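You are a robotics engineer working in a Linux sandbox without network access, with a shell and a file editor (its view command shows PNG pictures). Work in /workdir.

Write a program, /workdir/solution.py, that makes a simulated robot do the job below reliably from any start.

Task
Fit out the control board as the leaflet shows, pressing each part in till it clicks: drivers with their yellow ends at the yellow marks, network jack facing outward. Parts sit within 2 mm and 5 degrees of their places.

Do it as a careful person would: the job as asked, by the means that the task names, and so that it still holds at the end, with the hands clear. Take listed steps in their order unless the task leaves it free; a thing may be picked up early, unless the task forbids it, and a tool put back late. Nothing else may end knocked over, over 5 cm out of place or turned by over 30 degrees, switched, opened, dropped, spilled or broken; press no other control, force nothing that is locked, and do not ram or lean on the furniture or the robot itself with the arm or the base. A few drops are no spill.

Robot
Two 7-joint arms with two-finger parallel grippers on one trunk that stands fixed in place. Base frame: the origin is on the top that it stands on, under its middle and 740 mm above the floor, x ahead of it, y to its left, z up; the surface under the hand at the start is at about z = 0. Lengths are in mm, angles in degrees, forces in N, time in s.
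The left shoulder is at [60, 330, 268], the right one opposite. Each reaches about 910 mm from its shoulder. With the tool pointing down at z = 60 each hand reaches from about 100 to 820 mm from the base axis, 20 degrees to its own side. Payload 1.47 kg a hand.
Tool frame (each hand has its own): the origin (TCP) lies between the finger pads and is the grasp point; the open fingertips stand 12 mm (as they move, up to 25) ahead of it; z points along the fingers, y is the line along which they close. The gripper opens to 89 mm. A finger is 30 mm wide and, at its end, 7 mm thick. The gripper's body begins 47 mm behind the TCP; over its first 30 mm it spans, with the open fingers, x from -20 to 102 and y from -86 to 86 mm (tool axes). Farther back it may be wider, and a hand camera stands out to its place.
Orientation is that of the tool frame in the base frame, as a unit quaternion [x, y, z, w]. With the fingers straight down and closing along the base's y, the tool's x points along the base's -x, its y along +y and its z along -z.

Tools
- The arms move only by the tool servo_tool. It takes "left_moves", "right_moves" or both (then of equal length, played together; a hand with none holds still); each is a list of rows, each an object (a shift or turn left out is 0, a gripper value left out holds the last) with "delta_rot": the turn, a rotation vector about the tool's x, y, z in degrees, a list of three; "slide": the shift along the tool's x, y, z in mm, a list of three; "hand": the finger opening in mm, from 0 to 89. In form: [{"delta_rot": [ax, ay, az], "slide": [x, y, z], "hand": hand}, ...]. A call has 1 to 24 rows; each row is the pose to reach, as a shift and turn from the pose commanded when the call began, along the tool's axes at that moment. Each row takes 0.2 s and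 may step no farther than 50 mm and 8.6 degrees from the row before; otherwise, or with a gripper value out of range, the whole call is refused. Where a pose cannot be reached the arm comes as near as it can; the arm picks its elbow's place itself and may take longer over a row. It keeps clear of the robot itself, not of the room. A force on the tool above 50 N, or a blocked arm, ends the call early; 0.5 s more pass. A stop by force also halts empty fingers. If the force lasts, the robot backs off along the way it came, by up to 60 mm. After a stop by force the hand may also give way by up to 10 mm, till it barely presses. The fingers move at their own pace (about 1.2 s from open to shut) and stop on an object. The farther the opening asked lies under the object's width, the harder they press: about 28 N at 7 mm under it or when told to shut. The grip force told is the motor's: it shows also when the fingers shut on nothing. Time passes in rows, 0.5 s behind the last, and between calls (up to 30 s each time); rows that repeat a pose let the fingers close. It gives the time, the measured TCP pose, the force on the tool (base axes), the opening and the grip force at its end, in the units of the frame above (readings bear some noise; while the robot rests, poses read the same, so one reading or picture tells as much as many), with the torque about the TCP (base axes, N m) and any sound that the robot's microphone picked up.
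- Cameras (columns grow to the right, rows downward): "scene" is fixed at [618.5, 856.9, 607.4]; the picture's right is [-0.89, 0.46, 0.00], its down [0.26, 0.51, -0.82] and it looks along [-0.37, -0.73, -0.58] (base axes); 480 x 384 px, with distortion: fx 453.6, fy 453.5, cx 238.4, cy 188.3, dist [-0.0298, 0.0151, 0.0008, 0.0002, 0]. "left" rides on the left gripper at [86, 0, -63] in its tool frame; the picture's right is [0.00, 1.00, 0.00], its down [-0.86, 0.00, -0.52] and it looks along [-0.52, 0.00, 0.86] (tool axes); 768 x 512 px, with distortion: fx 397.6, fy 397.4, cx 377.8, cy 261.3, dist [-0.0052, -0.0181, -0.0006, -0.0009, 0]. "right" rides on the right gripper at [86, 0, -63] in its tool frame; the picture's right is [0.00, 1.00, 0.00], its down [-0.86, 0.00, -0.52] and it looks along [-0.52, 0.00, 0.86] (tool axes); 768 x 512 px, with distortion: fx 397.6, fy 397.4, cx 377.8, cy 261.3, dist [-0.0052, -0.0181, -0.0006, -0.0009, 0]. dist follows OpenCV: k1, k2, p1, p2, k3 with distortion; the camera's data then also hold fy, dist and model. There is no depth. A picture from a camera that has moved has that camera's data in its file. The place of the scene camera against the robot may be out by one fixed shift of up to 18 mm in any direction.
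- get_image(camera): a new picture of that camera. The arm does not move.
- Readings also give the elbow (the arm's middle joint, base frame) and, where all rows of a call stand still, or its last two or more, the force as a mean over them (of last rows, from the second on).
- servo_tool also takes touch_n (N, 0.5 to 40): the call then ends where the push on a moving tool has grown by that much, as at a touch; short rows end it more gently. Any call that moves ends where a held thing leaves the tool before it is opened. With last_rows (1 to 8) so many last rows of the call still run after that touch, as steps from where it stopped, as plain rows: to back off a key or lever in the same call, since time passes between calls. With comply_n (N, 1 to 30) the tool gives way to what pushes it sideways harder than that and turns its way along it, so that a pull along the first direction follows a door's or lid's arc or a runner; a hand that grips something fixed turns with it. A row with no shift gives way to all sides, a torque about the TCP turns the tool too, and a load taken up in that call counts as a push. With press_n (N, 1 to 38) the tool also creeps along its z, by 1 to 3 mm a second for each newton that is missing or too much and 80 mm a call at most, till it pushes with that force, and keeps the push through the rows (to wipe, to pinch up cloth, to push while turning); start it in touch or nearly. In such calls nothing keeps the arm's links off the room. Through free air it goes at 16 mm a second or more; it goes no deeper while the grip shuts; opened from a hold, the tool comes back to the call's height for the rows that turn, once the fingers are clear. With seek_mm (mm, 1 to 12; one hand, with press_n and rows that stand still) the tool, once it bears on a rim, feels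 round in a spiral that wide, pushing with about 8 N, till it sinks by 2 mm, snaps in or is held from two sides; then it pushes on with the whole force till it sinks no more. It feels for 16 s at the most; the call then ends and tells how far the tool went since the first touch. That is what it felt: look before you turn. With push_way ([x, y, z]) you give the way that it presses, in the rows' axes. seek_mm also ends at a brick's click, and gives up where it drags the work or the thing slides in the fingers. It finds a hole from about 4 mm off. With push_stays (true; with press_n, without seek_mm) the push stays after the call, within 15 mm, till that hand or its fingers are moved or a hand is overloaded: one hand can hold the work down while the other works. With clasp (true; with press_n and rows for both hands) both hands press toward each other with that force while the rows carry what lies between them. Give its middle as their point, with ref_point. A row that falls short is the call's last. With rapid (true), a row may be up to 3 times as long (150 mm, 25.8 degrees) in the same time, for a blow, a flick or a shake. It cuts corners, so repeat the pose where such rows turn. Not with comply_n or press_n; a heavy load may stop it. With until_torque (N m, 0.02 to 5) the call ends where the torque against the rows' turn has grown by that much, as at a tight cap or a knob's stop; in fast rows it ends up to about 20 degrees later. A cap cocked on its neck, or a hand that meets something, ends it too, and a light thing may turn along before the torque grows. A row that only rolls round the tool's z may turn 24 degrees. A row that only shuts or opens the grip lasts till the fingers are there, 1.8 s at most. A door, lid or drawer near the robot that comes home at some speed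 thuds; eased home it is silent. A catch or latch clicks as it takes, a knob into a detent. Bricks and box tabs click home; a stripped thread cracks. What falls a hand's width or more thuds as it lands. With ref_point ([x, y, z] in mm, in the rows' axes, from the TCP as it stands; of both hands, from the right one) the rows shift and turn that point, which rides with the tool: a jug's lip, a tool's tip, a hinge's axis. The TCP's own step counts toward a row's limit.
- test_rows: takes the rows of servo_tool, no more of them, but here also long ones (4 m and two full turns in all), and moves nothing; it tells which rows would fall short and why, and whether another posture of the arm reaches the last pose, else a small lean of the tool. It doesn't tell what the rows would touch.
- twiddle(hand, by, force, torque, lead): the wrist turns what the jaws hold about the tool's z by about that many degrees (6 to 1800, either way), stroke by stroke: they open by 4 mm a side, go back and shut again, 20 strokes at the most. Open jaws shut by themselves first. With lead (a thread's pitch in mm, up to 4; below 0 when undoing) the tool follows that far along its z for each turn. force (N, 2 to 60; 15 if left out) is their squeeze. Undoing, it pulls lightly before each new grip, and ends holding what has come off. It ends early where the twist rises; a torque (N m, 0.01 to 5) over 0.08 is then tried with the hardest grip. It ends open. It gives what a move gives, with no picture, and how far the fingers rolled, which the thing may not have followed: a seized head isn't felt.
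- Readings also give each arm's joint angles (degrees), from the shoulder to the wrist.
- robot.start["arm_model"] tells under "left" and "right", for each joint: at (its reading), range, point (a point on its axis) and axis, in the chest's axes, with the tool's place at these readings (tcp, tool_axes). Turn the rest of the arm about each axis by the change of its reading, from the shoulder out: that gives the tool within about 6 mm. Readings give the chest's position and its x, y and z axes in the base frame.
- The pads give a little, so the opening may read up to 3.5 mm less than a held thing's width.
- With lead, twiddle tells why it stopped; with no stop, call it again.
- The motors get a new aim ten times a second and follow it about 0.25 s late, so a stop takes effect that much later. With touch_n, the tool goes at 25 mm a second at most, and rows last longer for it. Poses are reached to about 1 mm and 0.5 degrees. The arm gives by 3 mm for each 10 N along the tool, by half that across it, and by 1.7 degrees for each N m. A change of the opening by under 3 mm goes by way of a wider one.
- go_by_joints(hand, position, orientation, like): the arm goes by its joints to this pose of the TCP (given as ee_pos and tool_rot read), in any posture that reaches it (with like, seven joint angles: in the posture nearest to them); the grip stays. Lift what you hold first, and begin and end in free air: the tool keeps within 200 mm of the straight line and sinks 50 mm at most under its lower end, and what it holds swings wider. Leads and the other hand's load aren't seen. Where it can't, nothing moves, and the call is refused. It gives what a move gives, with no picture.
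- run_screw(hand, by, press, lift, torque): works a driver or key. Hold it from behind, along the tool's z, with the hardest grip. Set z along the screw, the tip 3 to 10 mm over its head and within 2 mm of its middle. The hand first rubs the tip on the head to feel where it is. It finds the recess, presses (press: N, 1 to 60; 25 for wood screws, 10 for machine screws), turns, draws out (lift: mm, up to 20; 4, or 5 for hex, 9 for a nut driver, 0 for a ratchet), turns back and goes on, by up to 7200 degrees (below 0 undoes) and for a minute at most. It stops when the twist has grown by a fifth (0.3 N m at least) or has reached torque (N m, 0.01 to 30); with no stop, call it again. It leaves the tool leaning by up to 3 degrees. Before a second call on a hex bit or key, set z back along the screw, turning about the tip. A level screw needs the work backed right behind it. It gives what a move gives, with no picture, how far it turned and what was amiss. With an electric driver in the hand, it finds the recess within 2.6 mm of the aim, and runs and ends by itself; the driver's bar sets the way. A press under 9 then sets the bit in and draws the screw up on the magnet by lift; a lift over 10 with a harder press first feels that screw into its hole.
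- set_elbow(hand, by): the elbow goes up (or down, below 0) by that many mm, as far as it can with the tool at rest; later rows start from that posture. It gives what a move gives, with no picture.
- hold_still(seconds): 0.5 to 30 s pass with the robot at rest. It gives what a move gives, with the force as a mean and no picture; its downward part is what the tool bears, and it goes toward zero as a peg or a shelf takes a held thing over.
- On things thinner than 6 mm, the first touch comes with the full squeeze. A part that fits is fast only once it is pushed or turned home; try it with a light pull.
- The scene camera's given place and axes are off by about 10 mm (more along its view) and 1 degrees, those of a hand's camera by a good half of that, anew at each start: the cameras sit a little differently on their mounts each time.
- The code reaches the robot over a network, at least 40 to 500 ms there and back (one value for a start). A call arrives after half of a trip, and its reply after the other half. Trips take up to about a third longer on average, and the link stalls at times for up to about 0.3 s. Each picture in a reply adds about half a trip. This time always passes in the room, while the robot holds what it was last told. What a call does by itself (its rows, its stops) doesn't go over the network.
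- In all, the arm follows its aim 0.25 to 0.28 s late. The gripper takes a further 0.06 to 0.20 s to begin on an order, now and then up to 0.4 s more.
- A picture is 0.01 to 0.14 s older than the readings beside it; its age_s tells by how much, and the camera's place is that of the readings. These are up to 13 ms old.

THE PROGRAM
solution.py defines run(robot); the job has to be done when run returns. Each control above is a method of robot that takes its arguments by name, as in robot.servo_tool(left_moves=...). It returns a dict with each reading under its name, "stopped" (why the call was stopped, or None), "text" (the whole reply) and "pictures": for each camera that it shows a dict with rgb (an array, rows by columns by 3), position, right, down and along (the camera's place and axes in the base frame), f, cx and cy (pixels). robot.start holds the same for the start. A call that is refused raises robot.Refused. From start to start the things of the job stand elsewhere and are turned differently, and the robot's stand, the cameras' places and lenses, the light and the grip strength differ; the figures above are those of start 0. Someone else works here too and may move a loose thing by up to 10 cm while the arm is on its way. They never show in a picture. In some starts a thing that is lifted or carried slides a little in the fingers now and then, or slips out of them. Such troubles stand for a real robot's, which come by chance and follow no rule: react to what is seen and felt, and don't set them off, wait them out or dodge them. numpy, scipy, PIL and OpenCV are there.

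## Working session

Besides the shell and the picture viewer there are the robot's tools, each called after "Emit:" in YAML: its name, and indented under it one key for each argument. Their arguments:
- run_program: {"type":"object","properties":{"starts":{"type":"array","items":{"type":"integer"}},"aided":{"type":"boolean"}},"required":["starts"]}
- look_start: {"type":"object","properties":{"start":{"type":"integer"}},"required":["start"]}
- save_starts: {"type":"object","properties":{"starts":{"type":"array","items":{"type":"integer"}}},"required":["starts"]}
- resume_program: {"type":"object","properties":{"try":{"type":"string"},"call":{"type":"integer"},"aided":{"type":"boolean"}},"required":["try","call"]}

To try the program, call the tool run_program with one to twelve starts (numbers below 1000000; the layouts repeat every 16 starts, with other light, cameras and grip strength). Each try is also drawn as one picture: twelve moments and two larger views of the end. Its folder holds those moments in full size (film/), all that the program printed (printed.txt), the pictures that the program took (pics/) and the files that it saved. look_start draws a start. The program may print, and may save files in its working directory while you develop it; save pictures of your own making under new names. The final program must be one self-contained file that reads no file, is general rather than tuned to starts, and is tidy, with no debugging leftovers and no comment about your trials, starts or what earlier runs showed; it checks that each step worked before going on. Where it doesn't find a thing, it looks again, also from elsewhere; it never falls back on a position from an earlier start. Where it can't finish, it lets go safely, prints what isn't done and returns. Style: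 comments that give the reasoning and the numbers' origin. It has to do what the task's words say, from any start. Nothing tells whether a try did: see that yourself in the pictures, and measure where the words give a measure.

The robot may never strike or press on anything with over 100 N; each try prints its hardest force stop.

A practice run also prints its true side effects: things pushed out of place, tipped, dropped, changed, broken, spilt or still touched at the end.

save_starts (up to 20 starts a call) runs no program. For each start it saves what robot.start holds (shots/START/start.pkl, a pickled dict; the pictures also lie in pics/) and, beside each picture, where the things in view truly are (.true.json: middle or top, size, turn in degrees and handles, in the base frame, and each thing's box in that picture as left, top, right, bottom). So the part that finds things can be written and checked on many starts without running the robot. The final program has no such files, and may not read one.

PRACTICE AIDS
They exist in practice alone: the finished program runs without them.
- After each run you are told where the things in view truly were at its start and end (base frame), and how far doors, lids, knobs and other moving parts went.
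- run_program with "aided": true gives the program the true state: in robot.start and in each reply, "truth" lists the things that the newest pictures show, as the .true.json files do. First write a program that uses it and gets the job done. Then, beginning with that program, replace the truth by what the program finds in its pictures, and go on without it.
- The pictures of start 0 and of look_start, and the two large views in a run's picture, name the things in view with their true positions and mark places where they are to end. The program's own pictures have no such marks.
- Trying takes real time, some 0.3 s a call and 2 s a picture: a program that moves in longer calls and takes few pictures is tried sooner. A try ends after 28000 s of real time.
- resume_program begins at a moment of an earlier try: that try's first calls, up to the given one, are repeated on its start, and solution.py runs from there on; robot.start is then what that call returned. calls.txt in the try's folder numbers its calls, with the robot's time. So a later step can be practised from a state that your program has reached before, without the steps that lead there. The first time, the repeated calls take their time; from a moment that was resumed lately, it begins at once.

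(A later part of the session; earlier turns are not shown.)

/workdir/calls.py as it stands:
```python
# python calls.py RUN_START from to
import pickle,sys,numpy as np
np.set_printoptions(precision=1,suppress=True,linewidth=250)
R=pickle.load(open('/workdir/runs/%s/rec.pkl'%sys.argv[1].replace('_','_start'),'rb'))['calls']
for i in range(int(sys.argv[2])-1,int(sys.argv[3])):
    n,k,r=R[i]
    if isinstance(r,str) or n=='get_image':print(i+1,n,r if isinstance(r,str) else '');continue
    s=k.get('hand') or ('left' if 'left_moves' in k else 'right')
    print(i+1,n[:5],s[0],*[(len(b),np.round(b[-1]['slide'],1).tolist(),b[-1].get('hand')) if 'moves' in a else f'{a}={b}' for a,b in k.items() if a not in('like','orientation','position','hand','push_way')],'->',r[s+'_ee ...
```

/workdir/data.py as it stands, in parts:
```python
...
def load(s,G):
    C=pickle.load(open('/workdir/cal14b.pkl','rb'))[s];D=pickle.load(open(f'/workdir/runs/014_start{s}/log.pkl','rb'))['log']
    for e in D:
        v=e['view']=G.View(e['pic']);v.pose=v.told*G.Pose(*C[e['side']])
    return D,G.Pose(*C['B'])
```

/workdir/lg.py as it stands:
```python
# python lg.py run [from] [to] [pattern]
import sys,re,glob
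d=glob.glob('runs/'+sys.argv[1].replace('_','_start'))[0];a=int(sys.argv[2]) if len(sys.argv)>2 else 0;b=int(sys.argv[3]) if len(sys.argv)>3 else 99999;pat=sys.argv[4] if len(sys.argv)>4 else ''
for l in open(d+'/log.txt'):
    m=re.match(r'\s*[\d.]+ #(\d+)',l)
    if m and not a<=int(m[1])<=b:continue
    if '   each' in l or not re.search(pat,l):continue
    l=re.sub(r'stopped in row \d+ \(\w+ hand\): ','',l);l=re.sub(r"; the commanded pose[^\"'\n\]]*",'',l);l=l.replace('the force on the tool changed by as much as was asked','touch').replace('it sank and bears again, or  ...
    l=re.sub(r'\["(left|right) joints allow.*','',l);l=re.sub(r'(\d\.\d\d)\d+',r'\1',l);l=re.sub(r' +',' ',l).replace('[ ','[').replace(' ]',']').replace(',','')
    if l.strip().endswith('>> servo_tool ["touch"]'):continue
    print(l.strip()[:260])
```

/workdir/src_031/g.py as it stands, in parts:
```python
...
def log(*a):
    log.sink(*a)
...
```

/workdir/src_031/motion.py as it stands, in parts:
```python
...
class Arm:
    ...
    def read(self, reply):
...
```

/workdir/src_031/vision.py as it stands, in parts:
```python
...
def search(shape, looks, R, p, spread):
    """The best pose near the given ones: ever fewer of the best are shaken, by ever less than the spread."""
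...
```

```bash
cd /workdir && python lg2.py 031_55 2>&1 | cut -c1-260 | head -120; cat lg2.py build.py
```

```text
#31 id blue fuse 284/362 0.79 -> found blue fuse [370.0 181.0 18.0] off 0.3 tilt 0/0 yaw -114/-114
#35 id red fuse 358/360 0.63 -> found red fuse [287.0 147.0 18.0] off 0.7 tilt 0/0 yaw -17/-17
#35 plan blue fuse (5.1 r c2.6 w4.7 a117 b7.7 tilt0 [-11 30 0] r c2.5 w4.7 a117 b7.7 tilt0 )
#35 plan red fuse None
#35 drag red fuse r c3.8 w4.7 a43 b3.5 tilt15 [64 77 0] [52.47 62.53 0]
#51 id blue driver 822/659 0.83 -> found blue driver [420.0 440.0 11.0] off 0.7 tilt 0/0 yaw 69/69
#55 id red fuse 355/317 0.86 -> found red fuse [339.0 210.0 18.0] off 0.7 tilt 0/1 yaw -18/-17
#55 plan blue driver (2.2 l c0.8 w14.0 a109 b9.0 tilt0  l c1.5 w14.0 a109 b9.0 tilt0 )
#64 STRESS drop blue driver [-28.42 -46.36 50.76]
#65 TROUBLE the blue driver slipped out
#69 nothing at [270.09 201.11 24.6]
#73 id blue driver 784/614 0.90 -> found blue driver [482.0 314.0 11.0] off 0.5 tilt 0/0 yaw -100/-100
#73 id red driver 606/468 0.82 -> found red driver [452.0 275.0 11.0] off 0.9 tilt 0/0 yaw -129/-129
#73 plan blue driver (2.5 l c1.0 w14.0 a109 b9.0 tilt0  l c1.5 w14.0 a109 b9.0 tilt0 )
#90 snap
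#97 id blue driver 544/543 0.77 -> found blue driver [265.0 266.0 11.0] off 0.9 tilt 180/180 yaw -174/-176
#97 id blue driver 669/458 0.83 -> found blue driver [304.0 319.0 11.0] off 1.2 tilt 0/0 yaw -146/-146
#97 plan blue driver (7.2 l c1.7 w20.4 a52 b6.3 tilt7  r c2.9 w14.0 a74 b7.9 tilt0 )
#129 >> servo_tool ["touchs line as far along as the tool got"]
#130 snap
#133 plan blue driver (3.4 l c0.8 w14.0 a131 b10.2 tilt0  l c2.4 w14.0 a131 b10.2 tilt0 )
#148 snap
#151 plan red driver (3.2 l c0.8 w14.0 a131 b10.3 tilt0  l c2.4 w14.0 a131 b10.3 tilt0 )
#159 STRESS drop red driver [11.79 59.46 45.84]
#160 TROUBLE the red driver slipped out
#164 nothing at [316.34 97.71 9]
#168 id red driver 863/647 0.73 -> found red driver [331.0 -47.0 8.0] off 0.4 tilt 93/93 yaw -161/-161
#168 plan red driver (7.9 l c2.8 w20.4 a26 b5.2 tilt7  r c2.8 w14.0 a88 b8.7 tilt0 )
#195 snap
#203 id network module 1440/1237 0.87 -> found network module [245.0 405.0 12.0] off 0.6 tilt 0/0 yaw 13/13
#203 plan network module (3.1 l c0.9 w21.0 a164 b10.8 tilt7  l c2.2 w21.0 a164 b10.8 tilt7 )
#222 snap
#225 plan blue fuse (5.1 l c2.6 w4.7 a117 b7.7 tilt0 [-11 30 0] l c2.5 w4.7 a117 b7.7 tilt0 )
#242 snap
#245 plan red fuse (4.8 l c2.0 w4.7 a119 b6.2 tilt0 [8 18 0] l c2.8 w4.7 a119 b6.2 tilt0 )
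#255 STRESS drop red fuse [-72.64 8.62 63.02]
#256 TROUBLE the red fuse slipped out
#262 id red fuse 640/595 0.90 -> found red fuse [372.0 204.0 10.0] off 0.9 tilt 88/88 yaw -164/15
#262 plan red fuse (10.3 l c5.3 w18.4 a8 b1.9 tilt0  r c2.7 w4.7 a128 b6.5 tilt0 )
#262 shift red fuse r c4.7 w18.4 a13 b2.7 tilt15 r c0.5 w18.4 a13 b2.7 tilt15
#273 >> servo_tool ["touchs line as far along as the tool got"]
#279 id red fuse 691/576 0.93 -> found red fuse [410.0 106.0 2.0] off 0.6 tilt 88/88 yaw 90/90
#279 plan red fuse (7.6 r c2.7 w18.4 a14 b3.0 tilt0  l c2.7 w4.7 a128 b6.5 tilt0 )
#315 snap
#324 id fuse cover 1667/2418 0.58 -> found fuse cover [188.0 -103.0 13.0] off 0.8 tilt 0/0 yaw 129/-51
#324 plan fuse cover (2.4 l c0.7 w27.5 a420 b13.5 tilt0  l c1.7 w27.5 a420 b13.5 tilt0 )
#332 STRESS drop fuse cover [89.35 -52.68 54.95]
#333 TROUBLE the fuse cover slipped out
#337 nothing at [181.88 122.66 30.6]
#341 id terminal block 603/716 0.73 -> found terminal block [97.0 190.0 7.0] off 0.9 tilt 90/90 yaw -138/-137
#341 id fuse cover 638/2712 0.88 -> REJECTED fuse cover [112.0 160.0 13.0] off 8.1 tilt 180/0 yaw 22/0
#370 id fuse cover 1790/2370 0.62 -> found fuse cover [112.0 160.0 13.0] off 1.2 tilt 180/180 yaw 22/23
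#370 plan fuse cover (5.4 r c0.9 w35.6 a342 b12.6 tilt7  l c1.7 w27.5 a420 b13.5 tilt0 )
#373 TROUBLE the fuse cover is no longer where it was
#377 id fuse cover 880/2455 0.69 -> REJECTED fuse cover [112.0 160.0 13.0] off 3.2 tilt 180/0 yaw 22/0
#498 TROUBLE no fuse cover is to be found
#1821 END cpu 470 mem 234
# short story of a run: python lg2.py RUN_START [from] [to]
import sys,subprocess,re
a=sys.argv[1:]+['0','99999'][len(sys.argv)-2:]
last=None;n=0
for l in subprocess.run(['python','lg.py',*a],capture_output=True,text=True).stdout.split('\n'):
    if re.search(r'refit|entry|pressed|in hand|confirm|=====|survey|closed|refused|calibr|fixture|board \[|hints| slid ',l) or not l:continue
    l=re.sub(r'^[\d.]+ ','',l);l=re.sub(r' (lev|sp)[\d.]+| tcp\[[^\]]*\]| q\[[^\]]*\]','',l).replace("'",'').replace('. ',' ').replace('.]',']')
    if 'snap' in l:l=l.split()[0]+' snap'
    l=re.sub(r'identify \[[^\]]*\] (.*?) \[[^\]]*\] \[[^\]]*\]',r'id \1',l).replace(' motor','').replace('score ','').replace(' area ','/').replace('support ','')
    k=l.split(' ',1)[-1]
    if 'TRUE' in l:print(' ->',k[5:],end='');continue
    if k==last or k.endswith('None') and k==prev:continue
    prev=last if last else None;last=k;print('\n'+l[:150],end='')
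print()
# python build.py [dev] : writes solution.py, self-contained or with the logging wrapper
import re,sys
dev=len(sys.argv)>1
parts=[open(f'/workdir/src/{n}.py').read() for n in 'g models edges vision motion scene plan job'.split()]
if not dev:parts=[re.sub(r'^ *log\(.*\n','',p.split('#DEV')[0],flags=re.M) for p in parts]
src='\n\n'.join(re.sub(r'^from (g|models|edges|vision|motion|scene|plan|job) import \*\n','',p,flags=re.M).strip('\n')+'\n' for p in parts)
if dev:src='import sys;sys.path[:0]=["/workdir"];import dev\n'+src+f'\nSTRESS={sys.argv[2] if len(sys.argv)>2 else 0}'+'\n_run=run\ndef run(robot):dev.wrap(robot,_run,globals())\n'
compile(src,'solution.py','exec')
open('/workdir/solution.py','w').write(src)
```

```bash
cd /workdir && python lg.py 031_55 333 400 | cut -c1-220 | head -70; cat pic.py; python calls.py 031_55 333 380 | cut -c1-100 | grep -i image
```

```text
581.8 #333 TROUBLE the fuse cover slipped out
581.8 #333 ===== fuse cover (-58 -28 0)
586.2 #337 nothing at [181.88 122.66 30.6]
590.6 #341 identify [95.7 189.94 10.69] terminal block [105. 182.3 6.4] [-137. 0. 90.] score 603 area 716 support 0.73
590.6 #341 TRUE found terminal block [97.0 190.0 7.0] off 0.9 tilt 90/90 yaw -138/-137
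590.6 #341 identify [114.3 152.44 14.57] fuse cover [112.5 159.5 25.9] [23.2 0. 180.] score 638 area 2712 support 0.88
590.6 #341 TRUE REJECTED fuse cover [112.0 160.0 13.0] off 8.1 tilt 180/0 yaw 22/0
590.6 #341 survey 515 228
595.0 #343 survey 302 100
598.2 #345 survey 210 71
606.0 #349 survey 137 36
610.6 #351 survey 107 11
613.9 #353 survey 100 8
617.0 #355 survey 97 6
621.3 #357 survey 94 4
624.5 #359 survey 92 4
631.5 #362 survey 91 1
631.5 #362 survey 572 166
646.5 #370 identify [109.99 158.06 14.67] fuse cover [112.6 159. 25.7] [22.7 -0. -180.] score 1790 area 2370 support 0.62
646.5 #370 TRUE found fuse cover [112.0 160.0 13.0] off 1.2 tilt 180/180 yaw 22/23
646.5 #370 plan fuse cover (5.4 'r c0.9 w35.6 a342 b12.6 lev0.6 sp5 tilt7 tcp[0. 3. -11.7] q[83. 19. 0. 130. 8. 25. 143.] ' 'l c1.7 w27.5 a420 b13.5 lev0.2 sp5 tilt0 tcp[0. 0. 36.6] q[26. -17. 0. 169. 0. 28. 71.] ')
668.5 #373 confirm fuse cover [-1.06 0.42 -0.42 -3.35 -1.46 0.19] off 1.18 score 13 area 1259 support 0.69
668.5 #373 TROUBLE the fuse cover is no longer where it was
668.5 #373 ===== fuse cover (-58 -28 0)
673.6 #377 identify [113.51 157.47 14.36] fuse cover [111.9 159.6 0.1] [22.2 0. -0.] score 880 area 2455 support 0.69
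673.6 #377 TRUE REJECTED fuse cover [112.0 160.0 13.0] off 3.2 tilt 180/0 yaw 22/0
673.6 #377 survey 370 138
681.0 #380 survey 236 102
684.5 #382 survey 135 22
688.0 #384 survey 115 13
691.5 #386 survey 109 8
693.7 #388 survey 105 8
698.7 #391 survey 98 9
701.2 #393 survey 96 8
706.3 #396 survey 94 5
707.9 #398 survey 94 5
709.6 #400 survey 94 5
# python pic.py RUN_START call call ... : the photos of these calls side by side in v/a.png
import sys,glob,pickle,cv2,numpy as np
d=glob.glob('/workdir/runs/'+sys.argv[1].replace('_','_start'))[0]
def files(d):
    F=sorted(glob.glob(d+'/pics/*.png'),key=lambda f:int(f.split('/')[-1].split('_')[0]))[3:];k=0;M={}
    for i,(n,_,r) in enumerate(pickle.load(open(d+'/rec.pkl','rb'))['calls']):
        if isinstance(r,dict):
            for c in r['pictures']:M[i+1]=F[k];k+=1
    return M
M=files(d);I=[cv2.imread(M[max(m for m in M if m<=int(n))]) for n in sys.argv[2:]]
if len(I)>2:I+=[I[0]*0]*(len(I)%2)
cv2.imwrite('/workdir/v/a.png',np.vstack([np.hstack(I[k:k+2]) for k in range(0,len(I),2)]))
337 get_image 
339 get_image 
341 get_image 
343 get_image 
345 get_image 
349 get_image 
351 get_image 
353 get_image 
355 get_image 
357 get_image 
359 get_image 
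362 get_image 
364 get_image 
366 get_image 
370 get_image 
373 get_image 
375 get_image 
377 get_image 
380 get_image 
```

```bash
cd /workdir && python pic.py 031_55 339 341 370 373 375 377
```

```text
(no output)
```

View /workdir/v/a.png

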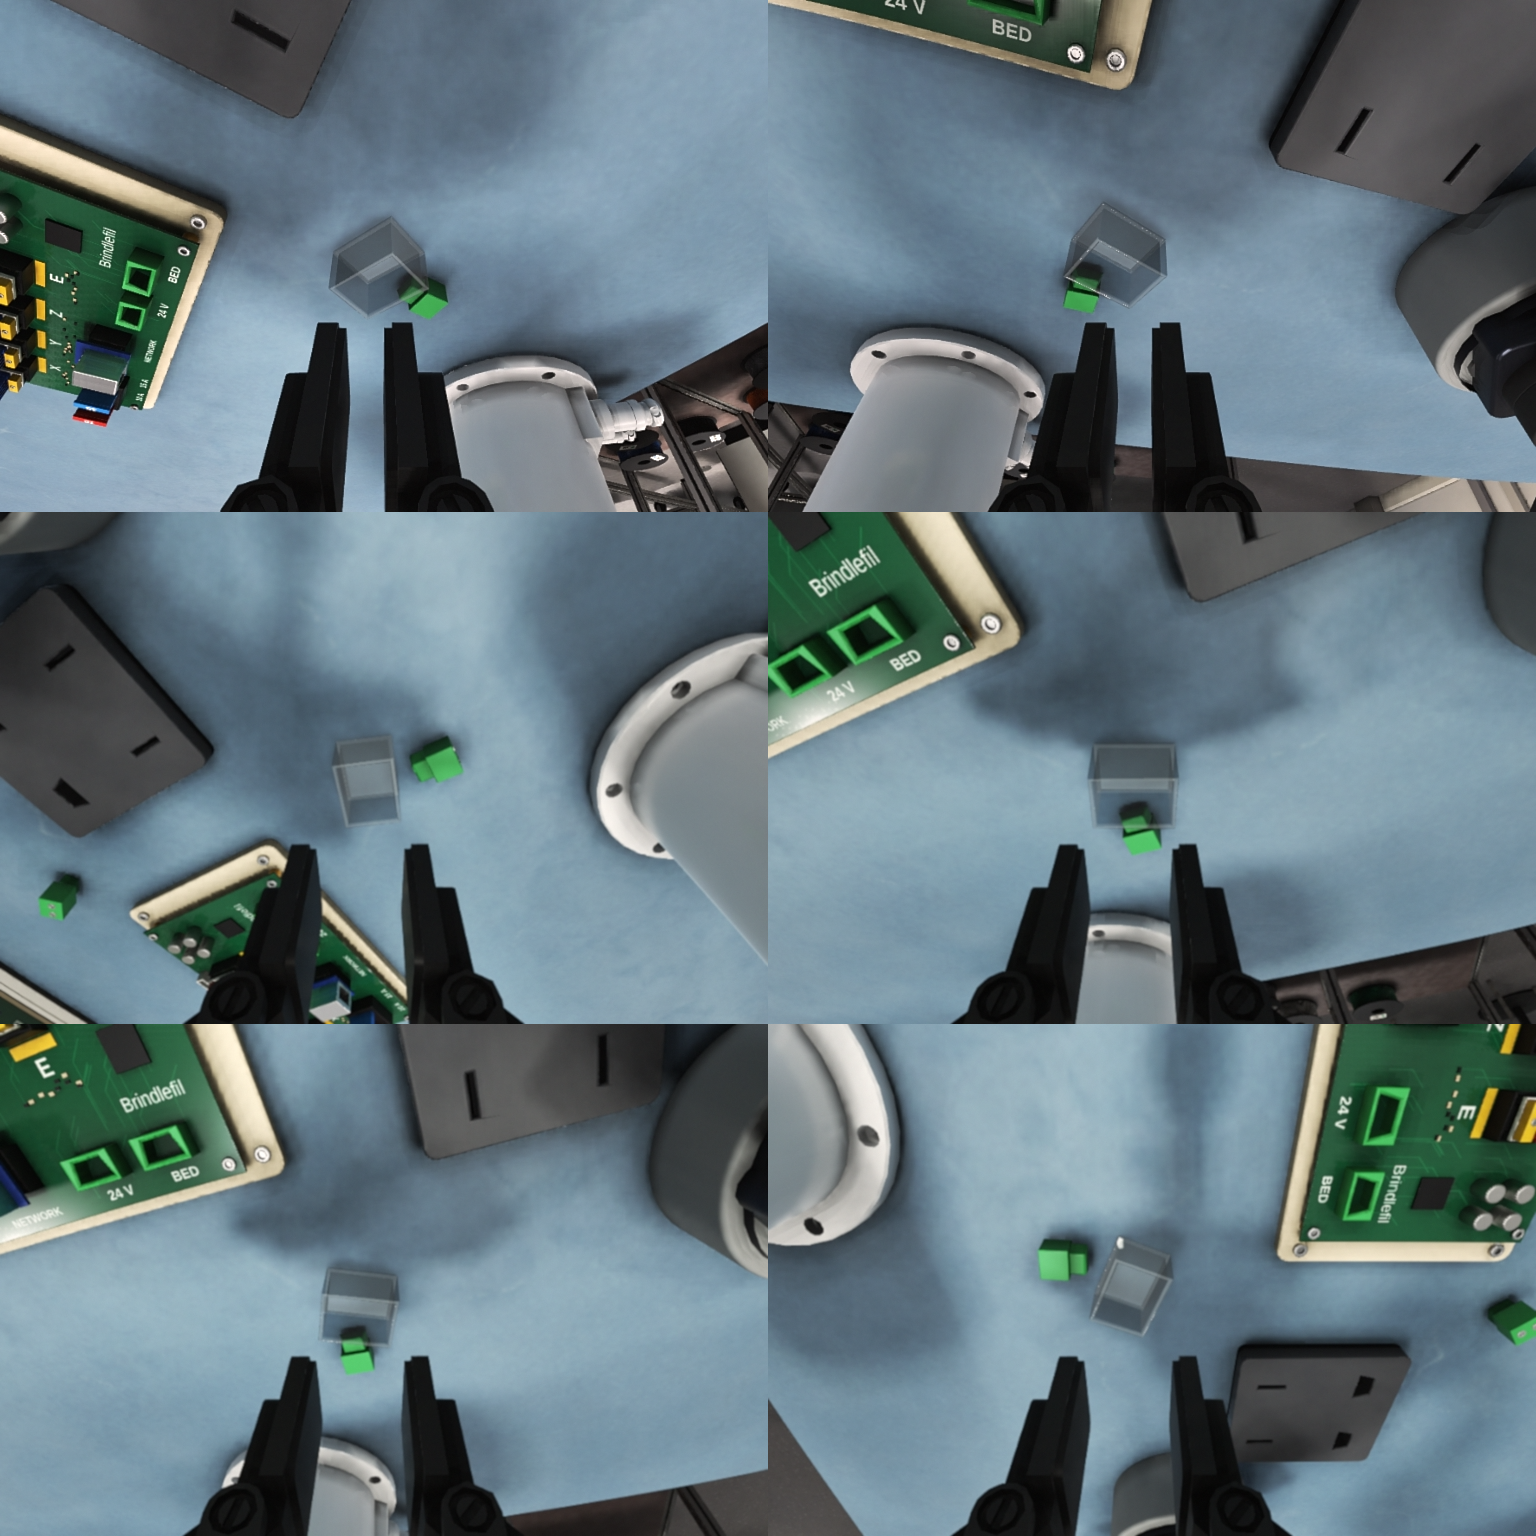

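```bash
cd /workdir && cat dev.py | head -120; cat idv.py grab.py | head -60
```

```text
# development wrapper: logs to log.txt and records replies for offline replay
import os
os.environ['OMP_NUM_THREADS']=os.environ['OPENBLAS_NUM_THREADS']='1'
import pickle,time,traceback,resource,numpy as np,cv2
cv2.setNumThreads(1)
np.set_printoptions(precision=2,suppress=True,linewidth=250,legacy='1.25')
def strip(r):
    r=dict(r);r['pictures']={k:{a:b for a,b in v.items() if a!='rgb'} for k,v in (r.get('pictures') or {}).items()};return r
class Rec:
    def __init__(s,robot):s.r=robot;s.start=robot.start;s.Refused=robot.Refused;s.calls=[];s.t=0;s.truth=None;s.f=open('log.txt','w')
    def __getattr__(s,name):
        def call(**k):
            try:r=getattr(s.r,name)(**k)
            except s.Refused as e:s.calls.append((name,k,str(e)));raise
            s.calls.append((name,k,strip(r)));s.t=r.get('time',s.t);s.truth=r.get('truth') if name=='get_image' else s.truth
            x=[l for l in r['text'].split('\n') if l and not l.startswith(('left_','right_','time','chest','stops so','left joints allow','right joints allow'))] if name!='get_image' else []
            if x:s.log('   >>',name,x)
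            return r
        return call
    def log(s,*a):print('%6.1f #%d'%(s.t,len(s.calls)),*a,file=s.f,flush=True)
def hook(G):
    Job,log=G['Job'],G['log'];old=Job.refit
    def refit(self,arm,photos):
        if not self.robot.truth:return old(self,arm,photos)
        T=self.robot.truth;m=arm.load.middle;R=arm.load.pose.R
        if T:
            t=min(T,key=lambda t:np.linalg.norm(t['centre']-m));log('  TRUE in hand',(t['centre']-m)@arm.pose.R,'tilt %d/%.0f yaw %d/%.0f'%(t['tilt'],np.degrees(np.arccos(R[2,2])),t['yaw'],np.degrees(np.arctan2(R[1,0],R[0,0]))))
        return old(self,arm,photos)
    Job.refit=refit
    Scene=G['Scene'];ident=Scene.identify
    def identify(self,photos,spot,kinds):
        ok=ident(self,photos,spot,kinds);T=log.sink.__self__.truth
        if T:
            m=self.things[-1].middle if ok else spot;t=min(T,key=lambda t:np.linalg.norm(t['centre']-m));R=self.things[-1].pose.R if ok else np.eye(3)
            log('  TRUE','found' if ok else 'REJECTED',t['name'],t['centre'],'off %.1f'%np.linalg.norm(t['centre']-m),'tilt %d/%.0f yaw %d/%.0f'%(t['tilt'],np.degrees(np.arccos(np.clip(R[2,2],-1,1))),t['yaw'],np.degrees(np.arctan2(R[1,0],R[0,0]))))
        return ok
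    Scene.identify=identify
    if G.get('STRESS'):
        press=Job.press_home;done=set();Pose=G['Pose']
        def press_home(self,hold):
            arm=hold.arm;key=tuple(hold.place.p.round());rng=np.random.default_rng(int(abs(arm.mount.p.sum()*1e4+sum(key))))
            if key not in done and (done.add(key) or rng.random()<G['STRESS']):
                for _ in range(20):
                    p=self.scene.board([*rng.uniform((-115,-70),(115,70)),rng.uniform(45,70)]);P=Pose(p,G['turn']([0,0,rng.uniform(-50,50)])@hold.place.R)
                    try:arm.go(arm.chain.solve([P*arm.grasp.pose],hold.q)[0])
                    except G['NoWay']:continue
                    log('STRESS drop',arm.load.kind.name,self.scene.board.inv()(p));arm.grip(arm.grasp.width+8);arm.check_load()
            return press(self,hold)
        Job.press_home=press_home
def wrap(robot,main,G):
    R=Rec(robot);G['log'].sink=R.log;t=time.process_time();hook(G)
    try:main(R)
    except BaseException:R.log(traceback.format_exc());raise
    finally:
        R.log('END cpu %.0f mem %d'%(time.process_time()-t,resource.getrusage(0).ru_maxrss/1024));pickle.dump(dict(start=strip(robot.start),calls=R.calls),open('rec.pkl','wb'))
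class Hybrid:
    """Replays the first n recorded calls, then goes on with the live robot."""
    def __init__(s,robot,d,n):
        from replay import Replay
        s.live,s.rep,s.n=robot,Replay(d),n;s.start=s.rep.start;s.Refused=s.rep.Refused=robot.Refused
    def __getattr__(s,name):return getattr(s.rep if s.rep.n<s.n else s.live,name)
def save_state(J,f):
    P=lambda p:p and (p.p,p.R);sc=J.scene
    pickle.dump(dict(fix=[P(sc.board),P(sc.sheet),P(sc.rack)],things=[(t.kind.name,P(t.pose),t.seated) for t in sc.things if not t.held],
      hints=[(h.middle,[(k.name,v) for k,v in h.fits.items()],h.distance) for h in sc.hints],unseen=sc.unseen,arms=[(P(a.mount),a.table,None,P(a.camera)) for a in J.arms]),open(f,'wb'))
def load_state(G,robot,f):
    """A Job on a resumed robot, with what an earlier try knew at that moment."""
    S=pickle.load(open(f,'rb'));P=lambda p:p and G['Pose'](*p);K={k.name:k for k,_ in G['STEPS']}
    S0=pickle.load(open(f.replace('.state','.start'),'rb'));live=robot.start;robot.start=S0;J=G['Job'](robot);sc=J.scene
    sc.board,sc.sheet,sc.rack=map(P,S['fix']);sc.unseen=S['unseen']
    for n,p,seated in S['things']:sc.things.append(G['Thing'](K[n],P(p)));sc.things[-1].seated=seated
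    for m,fits,d in S['hints']:fits={K[n]:v for n,v in fits};sc.hints.append(G['Hint'](m,next(F for F in G['FAMILIES'] if set(F.kinds)==set(fits)),fits,d))
    r=robot.hold_still(seconds=.5)
    for a,(m,t,_,c) in zip(J.arms,S['arms']):a.mount,a.table=P(m),t;a.read(r);a.aim=a.pose
    return J
import sys;sys.path[:0]=['/workdir/src','/workdir']
from dev import *
from job import *
KINDS={k.name:k for k,_ in STEPS}
def looks_of(o):
    L=[]
    for d in o['photos']:
        p=Photo.__new__(Photo);p.__dict__.update(d);L.append(Look(p,o['solids'],o['mat'],[None]*len(o['mat'])))
    return L
def crop(look,spot,shape=None,pose=None,r=50,z=3):
    ph=look.photo;c=ph.project(spot).round().astype(int);M=np.float32([[z,0,-(c[0]-r)*z+(z-1)/2],[0,z,-(c[1]-r)*z+(z-1)/2]])
    im=cv2.warpAffine(ph.rgb[...,::-1].copy(),M,(2*r*z,2*r*z),flags=cv2.INTER_CUBIC)
    if shape:
        k=visible_edges(ph,shape,pose,look.solids);m,h=shape.edges
        for a,b in zip(ph.project(pose(m[k]-.6*h[k])),ph.project(pose(m[k]+.6*h[k]))):cv2.line(im,(M@[*a,1]).astype(int),(M@[*b,1]).astype(int),(0,255,255),1)
    return im
# replays a try and pickles the arguments of each Scene.identify call: python grab.py RUN_START
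import sys;sys.path[:0]=['/workdir/src','/workdir']
from replay import *
import job,copy
out=[];old=job.Scene.identify
def ident(self,photos,spot,kinds):
    solids,mat,_=self.contents()
    out.append(dict(n=R.n,photos=[dict(rgb=p.rgb,lens=p.lens,pose=p.pose,table=p.table,robot=p.robot,last=p.last) for p in photos],spot=spot,kinds=[k.name for k in kinds],solids=solids,mat=mat))
    return old(self,photos,spot,kinds)
job.Scene.identify=ident;job.log.sink=lambda *a:None
R=Replay('runs/'+sys.argv[1].replace('_','_start'))
try:job.run(R)
except End as e:print(e)
pickle.dump(out,open(f'v/id_{sys.argv[1]}.pkl','wb'));print(sys.argv[1],[o['n'] for o in out])
```

```bash
cd /workdir && ls runs | tr '\n' ' '; for r in 031_57 031_49; do echo; echo == $r; python lg2.py $r | cut -c1-170 | grep -n -B6 -A6 -m1 "is to be found" ; done
```

```text
002_start5 003_start0 004_start0 005_start0 006_start0 006_start5 006_start6 007_start0 008_start0 009_start0 010_start10 010_start11 010_start4 010_start5 010_start7 010_start9 011_start11 012_start7 013_start0 014_start1 014_start10 014_start11 014_start12 014_start13 014_start2 014_start3 014_start4 014_start5 014_start6 014_start7 014_start9 015_start2 016_start2 017_start2 018_start0 018_start3 019_start0 019_start3 020_start1 020_start10 020_start11 020_start2 020_start3 020_start5 020_start7 020_start9 021_start12 021_start15 021_start7 022_start12 022_start15 022_start7 023_start12 023_start15 023_start7 024_start4 025_start16 025_start20 025_start21 025_start22 025_start23 025_start25 025_start28 025_start31 026_start33 026_start34 026_start35 026_start36 026_start37 026_start40 026_start42 026_start43 026_start45 026_start46 027_start48 027_start49 027_start50 027_start51 027_start52 027_start53 027_start54 027_start55 027_start56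 027_start57 027_start58 027_start59 028_start57 029_start50 030_start57 031_start48 031_start49 031_start50 031_start51 031_start52 031_start53 031_start54 031_start55 031_start56 031_start57 
== 031_57
42-#290 id network module 935/1028 0.65 -> found network module [273.0 -26.0 11.0] off 0.4 tilt 107/107 yaw -53/-52
43-#290 plan network module (5.4 r c1.6 w26.0 a20 b5.6 tilt0  l c1.4 w15.7 a136 b8.2 tilt0 )
44-#320 >> go_by_joints [heard: thud stopped (left hand): the held thing left the tool]
45-#320 TROUBLE the left hand did not arrive: stopped (left hand): the held thing left the tool
46-#324 nothing at [240.39 267.15 9]
47-#374 nothing at [-20.41 314.15 13.47]
48:#380 TROUBLE no network module is to be found
49-#441 nothing at [-20.5 309.48 13.98]
50-#446 TROUBLE no network module is to be found
51-#538 id network module 266/1009 0.35 -> REJECTED network module [-76.0 252.0 12.0] off 85.3 tilt 180/0 yaw 86/0
52-#551 TROUBLE no network module is to be found
53-#607 nothing at [-22.75 311.27 14.94]
54-#616 TROUBLE no network module is to be found

== 031_49
10-#78 plan blue driver (3.2 l c0.8 w14.0 a131 b10.3 tilt0  l c2.4 w14.0 a131 b10.3 tilt0 )
11-#86 STRESS drop blue driver [3.16 -47.38 68.29]
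12-#87 TROUBLE the blue driver slipped out
13-#91 nothing at [318.22 250.55 24.6]
14-#95 id network module 1298/1180 0.52 -> found network module [454.0 113.0 12.0] off 0.6 tilt 0/0 yaw 101/100
15-#99 id blue fuse 520/597 0.80 -> found blue fuse [407.0 151.0 2.0] off 0.3 tilt 88/88 yaw -60/120
16:#146 TROUBLE no blue driver is to be found
17-#386 nothing at [502.48 316.17 9.02]
18-#394 TROUBLE no blue driver is to be found
19-#487 END cpu 100 mem 242
```

```bash
cd /workdir && python calls.py 031_57 312 322 | cut -c1-260; python lg.py 031_57 300 322 | cut -c1-250; python - <<'E'
import pickle,numpy as np
R=pickle.load(open('runs/031_start57/rec.pkl','rb'))['calls']
for i in range(314,322):
    n,k,r=R[i]
    if isinstance(r,dict) and 'left_ee_pos' in r: print(i+1,n,r['time'],r['left_ee_pos'],r['left_joint angles'],r['right_ee_pos'], k.get('position'))
E
grep -h "identify.*fuse cover" -A1 runs/02[5-7]_*/log.txt runs/031_*/log.txt | grep -v '^--' | sed -E 's/^ *[0-9.]+ //' | paste - - | sed -E 's/identify \[[^]]*\] fuse cover \[[^]]*\] \[[^]]*\]//' | grep -v "TRUE found" | cut -c1-150 | head -60
```

```text
312 servo r (2, [0.0, 0.0, 0.0], 33.0) -> [28.2, 135.8, 80.7] F [-0.6, -0.6, 0.7] 33.2 [  73   24    3  117   47   66 -132] 
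313 servo r (2, [-0.0, -0.0, -55.0], None) -> [68.2, 139.8, 117.9] F [-0.6, -0.1, -0.1] 33.2 [  69   22    2  113   43   73 -130] 
314 go_by r -> [282.4, -174.2, 391.3] F [0.3, 0.4, -0.2] 33.2 [ 35 -38   0 123   0  95   0] 
315 go_by l -> [15.6, 222.3, 205.1] F [-0.7, -0.3, -0.4] 15.7 [ 152  -25   10  156  -18  105 -105] 
316 go_by_joints it found no way there; nothing moved
317 go_by_joints it found no way there; nothing moved
318 go_by l -> [57.3, 206.7, 193.3] F [-0.4, 1.1, 0.3] 15.7 [120 -34   5 157 -14  99 -40] 
319 go_by l -> [108.2, 197.0, 190.4] F [-0.4, -0.3, -0.2] 15.7 [ 86 -42   4 158 -10  92  25] 
320 go_by l -> [244.9, 262.0, 220.4] F [-0.2, -0.2, 0.4] 8.3 [ 20 -61  -1 162   0  79 146]  the held thing left the tool; the commanded pose 
321 hold_ r seconds=1 -> [282.4, -174.3, 391.0] F [-0.2, 0.0, -0.1] 33.2 [ 35 -38   0 123   0  95   0] 
322 servo l (2, [0.0, 0.0, 0.0], 10.0) -> [244.9, 262.2, 220.4] F [-0.2, -0.4, 0.6] 8.3 [ 20 -61  -1 162   0  79 146] 
622.2 #300 TRUE in hand [-103.21 -131.46 -3.12] tilt 0/61 yaw -30/-171
622.2 #301 refit [0.41 0.25 0.17 -0.07 0.48 0.17] 393 503 0.82
631.7 #305 TRUE in hand [-0.8 -0.64 -0.33] tilt 61/61 yaw -171/-171
631.7 #307 refit [-0.33 0.12 0.35 -0.14 0.27 0.15] 572 1041 0.7
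640.9 #311 closed left 15.7 15.7 [-0.13 0. -0.49] [0.5 0.7 0.5]
650.7 #316 refused [250.4 268.9 223.7] [134.9 0. -180.] [-134. -35. -10. 5. 18. -26. 258.]
650.7 #317 refused [108.4 197. 190.7] [-61.2 20.4 -156.5] [-67. -17. -5. 2. 9. -13. 129.]
660.0 #320 >> go_by_joints ['heard: thud' 'stopped (left hand): the held thing left the tool']
660.0 #320 TROUBLE the left hand did not arrive: stopped (left hand): the held thing left the tool
660.0 #320 ===== network module (-8 -26 2.4)
315 go_by_joints 650.7 [15.6, 222.3, 205.1] [151.5, -25.2, 9.8, 156.0, -18.4, 105.3, -104.9] [282.4, -174.3, 391.1] [15.389955379196387, 222.58494388384105, 205.7890955625486]
318 go_by_joints 654.1 [57.3, 206.7, 193.3] [120.3, -33.8, 5.4, 157.3, -14.5, 99.1, -39.7] [282.3, -174.2, 391.0] [56.78069825298172, 207.12376640766655, 193.0425329123641]
319 go_by_joints 656.5 [108.2, 197.0, 190.4] [86.0, -42.2, 3.8, 158.5, -9.7, 92.3, 25.0] [282.3, -174.3, 391.0] [108.38517453741656, 196.9822032549783, 190.68127550083548]
320 go_by_joints 660.0 [244.9, 262.0, 220.4] [20.0, -60.9, -1.2, 161.9, 0.5, 78.9, 145.8] [282.4, -174.3, 391.0] [250.36197083521245, 268.89937192192446, 223.69358365968975]
321 hold_still 662.1 [244.9, 262.2, 220.4] [20.0, -60.8, -1.2, 161.9, 0.5, 78.9, 145.8] [282.4, -174.3, 391.0] None
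322 servo_tool 663.5 [244.9, 262.2, 220.4] [20.0, -60.8, -1.2, 161.9, 0.5, 78.9, 145.8] [282.4, -174.3, 391.0] None
#255  score 2213 area 2568 support 0.57	#255    each [1085.7  1281.33 1127.37 1286.83]
#389  score 1890 area 2527 support 0.63	#389    each [1091.87 1305.14  797.77 1222.12]
#349  score 1979 area 2401 support 0.75	#349    each [1103.55 1132.42  875.03 1268.61]
#256  score 2370 area 2569 support 0.64	#256    each [1202.69 1265.71 1167.7  1303.27]
#264  score 1780 area 2417 support 0.70	#264    each [ 880.06 1175.48  900.43 1241.44]
#304  score 2209 area 2499 support 0.69	#304    each [1204.2  1244.68 1005.17 1254.48]
#270  score 2074 area 2448 support 0.75	#270    each [1005.42 1230.99 1068.98 1217.08]
#258  score 1837 area 2563 support 0.71	#258    each [ 857.18 1269.74  980.25 1293.63]
#292  score 1968 area 2426 support 0.85	#292 plan fuse cover (2.4, 'l c0.7 w27.5 a420 b13.5 lev0.2 sp5 tilt0 tcp[ 0.   0.  36.6] q[  58.   15.    0.  
#298  score 1338 area 2566 support 0.68	#298 plan fuse cover (4.1, 'r c1.2 w27.5 a270 b10.0 lev0.3 sp5 tilt15 tcp[ 3.3  0.  40.9] q[ 78.  30.   0. 111
#426  score 1723 area 2400 support 0.82	#426 plan fuse cover (2.4, 'l c0.7 w27.5 a420 b13.5 lev0.2 sp5 tilt0 tcp[ 0.   0.  36.6] q[ 32.  15.   0. 135.
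#292  score 2078 area 2494 support 0.69	#292 plan fuse cover (2.5, 'l c0.7 w35.6 a385 b13.5 lev0.0 sp5 tilt0 tcp[ 0. -0. 36.] q[  9.  17.   0. 132.   
#303  score 1892 area 2552 support 0.71	#303 plan fuse cover (2.5, 'r c0.7 w35.6 a385 b13.5 lev0.0 sp5 tilt0 tcp[ 0.  0. 36.] q[  49.   15.    0.  135
#252  score 2232 area 2360 support 0.75	#252 plan fuse cover (3.1, 'r c0.8 w35.6 a385 b13.5 lev0.0 sp5 tilt0 tcp[ 0.  0. 36.] q[ 74.  29.   0. 112.  -
#361  score 2205 area 2368 support 0.77	#361 plan fuse cover (3.1, 'l c0.8 w27.5 a300 b10.3 lev0.9 sp5 tilt7 tcp[-0.6  0.  40.3] q[  2. -18.   0. 170.
#286  score 1857 area 2526 support 0.84	#286 plan fuse cover (2.7, 'r c0.9 w35.6 a385 b13.5 lev0.0 sp5 tilt0 tcp[ 0.  0. 36.] q[  54.   -5.    0.  161
#251  score 2015 area 2529 support 0.87	#251 plan fuse cover (2.4, 'r c0.7 w27.5 a420 b13.5 lev0.2 sp5 tilt0 tcp[-0.   0.  36.6] q[ 49.  23.   0. 122.
#300  score 2151 area 2674 support 0.56	#300 plan fuse cover (5.0, 'r c1.4 w35.6 a286 b11.0 lev1.3 sp5 tilt15 tcp[ 0.   3.8 39.1] q[ 85.  24.   0. 125
#240  score 2250 area 2547 support 0.61	#240 plan fuse cover (2.6, 'l c0.9 w27.5 a420 b13.5 lev0.2 sp5 tilt0 tcp[ 0.   0.  36.6] q[ 26.  16.   0. 132.
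#281  score 1747 area 2528 support 0.64	#281 plan fuse cover (2.4, 'l c0.7 w27.5 a420 b13.5 lev0.2 sp5 tilt0 tcp[ 0.   0.  36.6] q[  58.   15.    0.  
#241  score 2216 area 2431 support 0.58	#241 plan fuse cover (2.4, 'l c0.7 w27.5 a420 b13.5 lev0.2 sp5 tilt0 tcp[ 0.   0.  36.6] q[ 32.  15.   0. 134.
#305  score 2273 area 2558 support 0.65	#305 plan fuse cover (2.5, 'l c0.7 w35.6 a385 b13.5 lev0.0 sp5 tilt0 tcp[ 0.  0. 36.] q[  9.  17.   0. 132.  -
#292  score 1828 area 2388 support 0.68	#292 plan fuse cover (2.5, 'l c0.7 w35.6 a385 b13.5 lev0.0 sp5 tilt0 tcp[ 0.  0. 36.] q[ 48.  14.   0. 136.  -
#170  score 1571 area 2409 support 0.63	#174 identify [296.48  74.02   8.98] network module [296.8  73.4   0. ] [50.7  0.   0. ] score 1225 area 1135 
#217  score 1823 area 2485 support 0.61	#217 plan fuse cover (2.4, 'l c0.7 w27.5 a420 b13.5 lev0.2 sp5 tilt0 tcp[-0.   0.  36.6] q[  73.   16.    0.  
#271  score 2036 area 2395 support 0.81	#271 plan fuse cover (3.1, 'r c0.7 w35.6 a385 b13.5 lev0.0 sp5 tilt0 tcp[ 0. -0. 36.] q[ 74.  29.   0. 112.  -
#291  score 2610 area 2549 support 0.66	#291 plan fuse cover (3.1, 'l c0.8 w27.5 a300 b10.3 lev0.9 sp5 tilt7 tcp[-0.6  0.  40.3] q[  2. -18.   0. 170.
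#312  score 1994 area 2434 support 0.68	#312 plan fuse cover (2.7, 'r c0.8 w35.6 a385 b13.5 lev0.0 sp5 tilt0 tcp[ 0.  0. 36.] q[  54.   -5.    0.  161
#341  score 638 area 2712 support 0.88	#341   TRUE REJECTED fuse cover [112.0, 160.0, 13.0] off 8.1 tilt 180/0 yaw 22/0
#377  score 880 area 2455 support 0.69	#377   TRUE REJECTED fuse cover [112.0, 160.0, 13.0] off 3.2 tilt 180/0 yaw 22/0
```

```bash
cd /workdir && python - <<'E'
import re,glob
rows=[]
for f in sorted(glob.glob('runs/0[23][0-9]_*/log.txt')):
    if f<'runs/025':continue
    L=open(f).read().split('\n')
    for i,l in enumerate(L):
        m=re.search(r'#(\d+) identify \[[^\]]*\] (.*?) \[.*score (-?\d+) area (\d+) support ([\d.]+)',l)
        if m:
            t=next((x for x in L[i+1:i+3] if 'TRUE' in x),'')
            rows.append((f[5:-8],m[1],m[2],int(m[3]),int(m[4]),float(m[5]),re.sub(r'.*TRUE ','',t)))
print(len(rows))
import collections
by=collections.defaultdict(list)
for r in rows:
    if r[3]>=.4*r[4] and r[5]>=.4: by[r[2]].append(r)
for k,v in by.items():
    v.sort(key=lambda r:r[4]);print(k,len(v),'median',v[len(v)//2][4])
    for r in v[:4]:print('   ',r)
print('rejected')
for r in rows:
    if r[3]<.4*r[4] or r[5]<.4 or 'REJ' in r[6]:print('  ',r)
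E
```

```text
582
blue driver 159 median 671
    ('031_start55', '97', 'blue driver', 669, 458, 0.83, 'found blue motor driver [304.0, 319.0, 11.0] off 1.2 tilt 0/0 yaw -146/-146')
    ('026_start35', '81', 'blue driver', 492, 515, 0.54, '')
    ('026_start42', '120', 'blue driver', 588, 528, 0.71, '')
    ('031_start50', '86', 'blue driver', 224, 543, 0.67, 'found blue motor driver [350.0, 227.0, 27.0] off 0.8 tilt 177/180 yaw 92/-89')
red driver 52 median 647
    ('031_start54', '190', 'red driver', 55, 69, 0.88, 'found blue motor driver [368.0, 200.0, 29.0] off 50.8 tilt 0/171 yaw -135/135')
    ('031_start48', '709', 'red driver', 52, 84, 0.47, 'REJECTED network module [341.0, 243.0, 29.0] off 10.3 tilt 0/0 yaw -135/0')
    ('026_start43', '31', 'red driver', 639, 421, 0.84, '')
    ('031_start55', '73', 'red driver', 606, 468, 0.82, 'found red motor driver [452.0, 275.0, 11.0] off 0.9 tilt 0/0 yaw -129/-129')
network module 59 median 1191
    ('027_start48', '36', 'network module', 681, 689, 0.76, '')
    ('031_start48', '36', 'network module', 694, 714, 0.81, 'found network module [405.0, 165.0, 12.0] off 0.5 tilt 0/0 yaw 40/41')
    ('031_start48', '460', 'network module', 390, 758, 0.72, 'found network module [396.0, 91.0, 12.0] off 0.5 tilt 110/111 yaw -30/-30')
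    ('026_start35', '217', 'network module', 457, 783, 0.41, '')
blue fuse 74 median 574
    ('027_start54', '206', 'blue fuse', 118, 260, 0.56, '')
    ('027_start54', '211', 'blue fuse', 197, 277, 0.66, '')
    ('031_start53', '79', 'blue fuse', 179, 280, 0.81, 'found blue fuse [218.0, 141.0, 18.0] off 0.6 tilt 0/0 yaw -117/63')
    ('026_start37', '40', 'blue fuse', 285, 283, 0.75, '')
red fuse 67 median 578
    ('027_start58', '115', 'red fuse', 284, 294, 0.97, '')
    ('025_start23', '35', 'red fuse', 345, 300, 0.86, '')
    ('025_start23', '60', 'red fuse', 323, 313, 0.64, '')
    ('031_start53', '34', 'red fuse', 352, 317, 0.64, 'found red fuse [277.0, 209.0, 18.0] off 0.8 tilt 3/0 yaw -68/-68')
fuse cover 42 median 2455
    ('031_start50', '679', 'fuse cover', 1943, 2115, 0.76, 'found fuse cover [264.0, 117.0, 18.0] off 0.7 tilt 90/90 yaw 82/-131')
    ('031_start48', '777', 'fuse cover', 1804, 2311, 0.72, 'found fuse cover [173.0, 219.0, 13.0] off 0.6 tilt 0/0 yaw 166/-14')
    ('031_start57', '54', 'fuse cover', 1931, 2351, 0.66, 'found fuse cover [410.0, 88.0, 13.0] off 0.4 tilt 0/0 yaw 75/76')
    ('031_start56', '293', 'fuse cover', 2139, 2354, 0.7, 'found fuse cover [209.0, 190.0, 13.0] off 0.7 tilt 0/0 yaw -59/121')
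terminal block 95 median 642
    ('027_start49', '61', 'terminal block', 417, 393, 0.77, '')
    ('027_start59', '312', 'terminal block', 462, 547, 0.74, '')
    ('031_start49', '35', 'terminal block', 537, 555, 0.81, 'found terminal block [528.0, 217.0, 11.0] off 0.5 tilt 0/0 yaw -162/-161')
    ('026_start33', '82', 'terminal block', 581, 564, 0.73, '')
rejected
   ('025_start21', '36', 'network module', 260, 888, 0.18, '')
   ('025_start21', '48', 'blue fuse', 195, 484, 0.24, '')
   ('025_start21', '66', 'blue fuse', 220, 567, 0.14, '')
   ('025_start21', '147', 'blue fuse', 296, 495, 0.15, '')
   ('025_start21', '236', 'blue fuse', 211, 585, 0.11, '')
   ('025_start21', '244', 'blue fuse', 133, 434, 0.21, '')
   ('025_start21', '256', 'blue fuse', 163, 446, 0.32, '')
   ('026_start35', '213', 'network module', 413, 771, 0.39, '')
   ('026_start35', '213', 'network module', 433, 898, 0.28, '')
   ('026_start42', '33', 'blue fuse', 196, 474, 0.33, '')
   ('027_start50', '71', 'blue driver', 169, 644, 0.48, '')
   ('027_start53', '40', 'blue fuse', 314, 584, 0.3, '')
   ('027_start53', '169', 'network module', 237, 861, 0.42, '')
   ('027_start53', '192', 'blue fuse', 207, 490, 0.39, '')
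   ('027_start54', '56', 'blue fuse', 176, 552, 0.22, '')
   ('027_start54', '160', 'blue fuse', 267, 605, 0.14, '')
   ('027_start54', '164', 'blue fuse', 189, 450, 0.34, '')
   ('027_start54', '334', 'blue fuse', 171, 470, 0.24, '')
   ('027_start54', '371', 'blue fuse', 298, 497, 0.35, '')
   ('027_start58', '31', 'blue fuse', 181, 457, 0.41, '')
   ('027_start59', '39', 'blue fuse', 102, 442, 0.36, '')
   ('031_start48', '422', 'network module', 197, 1017, 0.38, 'REJECTED terminal block [72.0, 107.0, 11.0] off 232.8 tilt 0/0 yaw -111/0')
   ('031_start48', '709', 'red driver', 52, 84, 0.47, 'REJECTED network module [341.0, 243.0, 29.0] off 10.3 tilt 0/0 yaw -135/0')
   ('031_start51', '332', 'network module', 37, 351, 0.35, 'REJECTED fuse rack [194.0, 88.0, 7.0] off 58.3 tilt 0/0 yaw -135/0')
   ('031_start53', '405', 'blue driver', 7, 83, 1.0, 'REJECTED blue motor driver [340.0, 172.0, 29.0] off 61.1 tilt 0/0 yaw -135/0')
   ('031_start53', '410', 'network module', 204, 996, 0.35, 'REJECTED blue fuse [213.0, 146.0, 18.0] off 295.0 tilt 0/0 yaw -118/0')
   ('031_start53', '422', 'network module', 103, 670, 0.26, 'REJECTED fuse rack [124.0, 18.0, 7.0] off 56.2 tilt 0/0 yaw -135/0')
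   ('031_start53', '428', 'network module', 90, 810, 0.33, 'REJECTED blue fuse [213.0, 146.0, 18.0] off 189.8 tilt 0/0 yaw -118/0')
   ('031_start54', '58', 'blue fuse', 219, 598, 0.3, 'REJECTED blue motor driver [214.0, 156.0, 11.0] off 39.1 tilt 0/0 yaw 96/0')
   ('031_start54', '102', 'blue fuse', 251, 570, 0.08, 'REJECTED red motor driver [474.0, 204.0, 11.0] off 69.9 tilt 0/0 yaw -90/0')
   ('031_start54', '173', 'blue fuse', 263, 447, 0.38, 'REJECTED red motor driver [474.0, 204.0, 11.0] off 47.2 tilt 0/0 yaw -90/0')
   ('031_start55', '341', 'fuse cover', 638, 2712, 0.88, 'REJECTED fuse cover [112.0, 160.0, 13.0] off 8.1 tilt 180/0 yaw 22/0')
   ('031_start55', '377', 'fuse cover', 880, 2455, 0.69, 'REJECTED fuse cover [112.0, 160.0, 13.0] off 3.2 tilt 180/0 yaw 22/0')
   ('031_start57', '54', 'network module', 701, 1306, 0.14, 'REJECTED blue motor driver [382.0, 92.0, 10.0] off 4.8 tilt 92/0 yaw -86/0')
   ('031_start57', '538', 'network module', 266, 1009, 0.35, 'REJECTED network module [-76.0, 252.0, 12.0] off 85.3 tilt 180/0 yaw 86/0')
```

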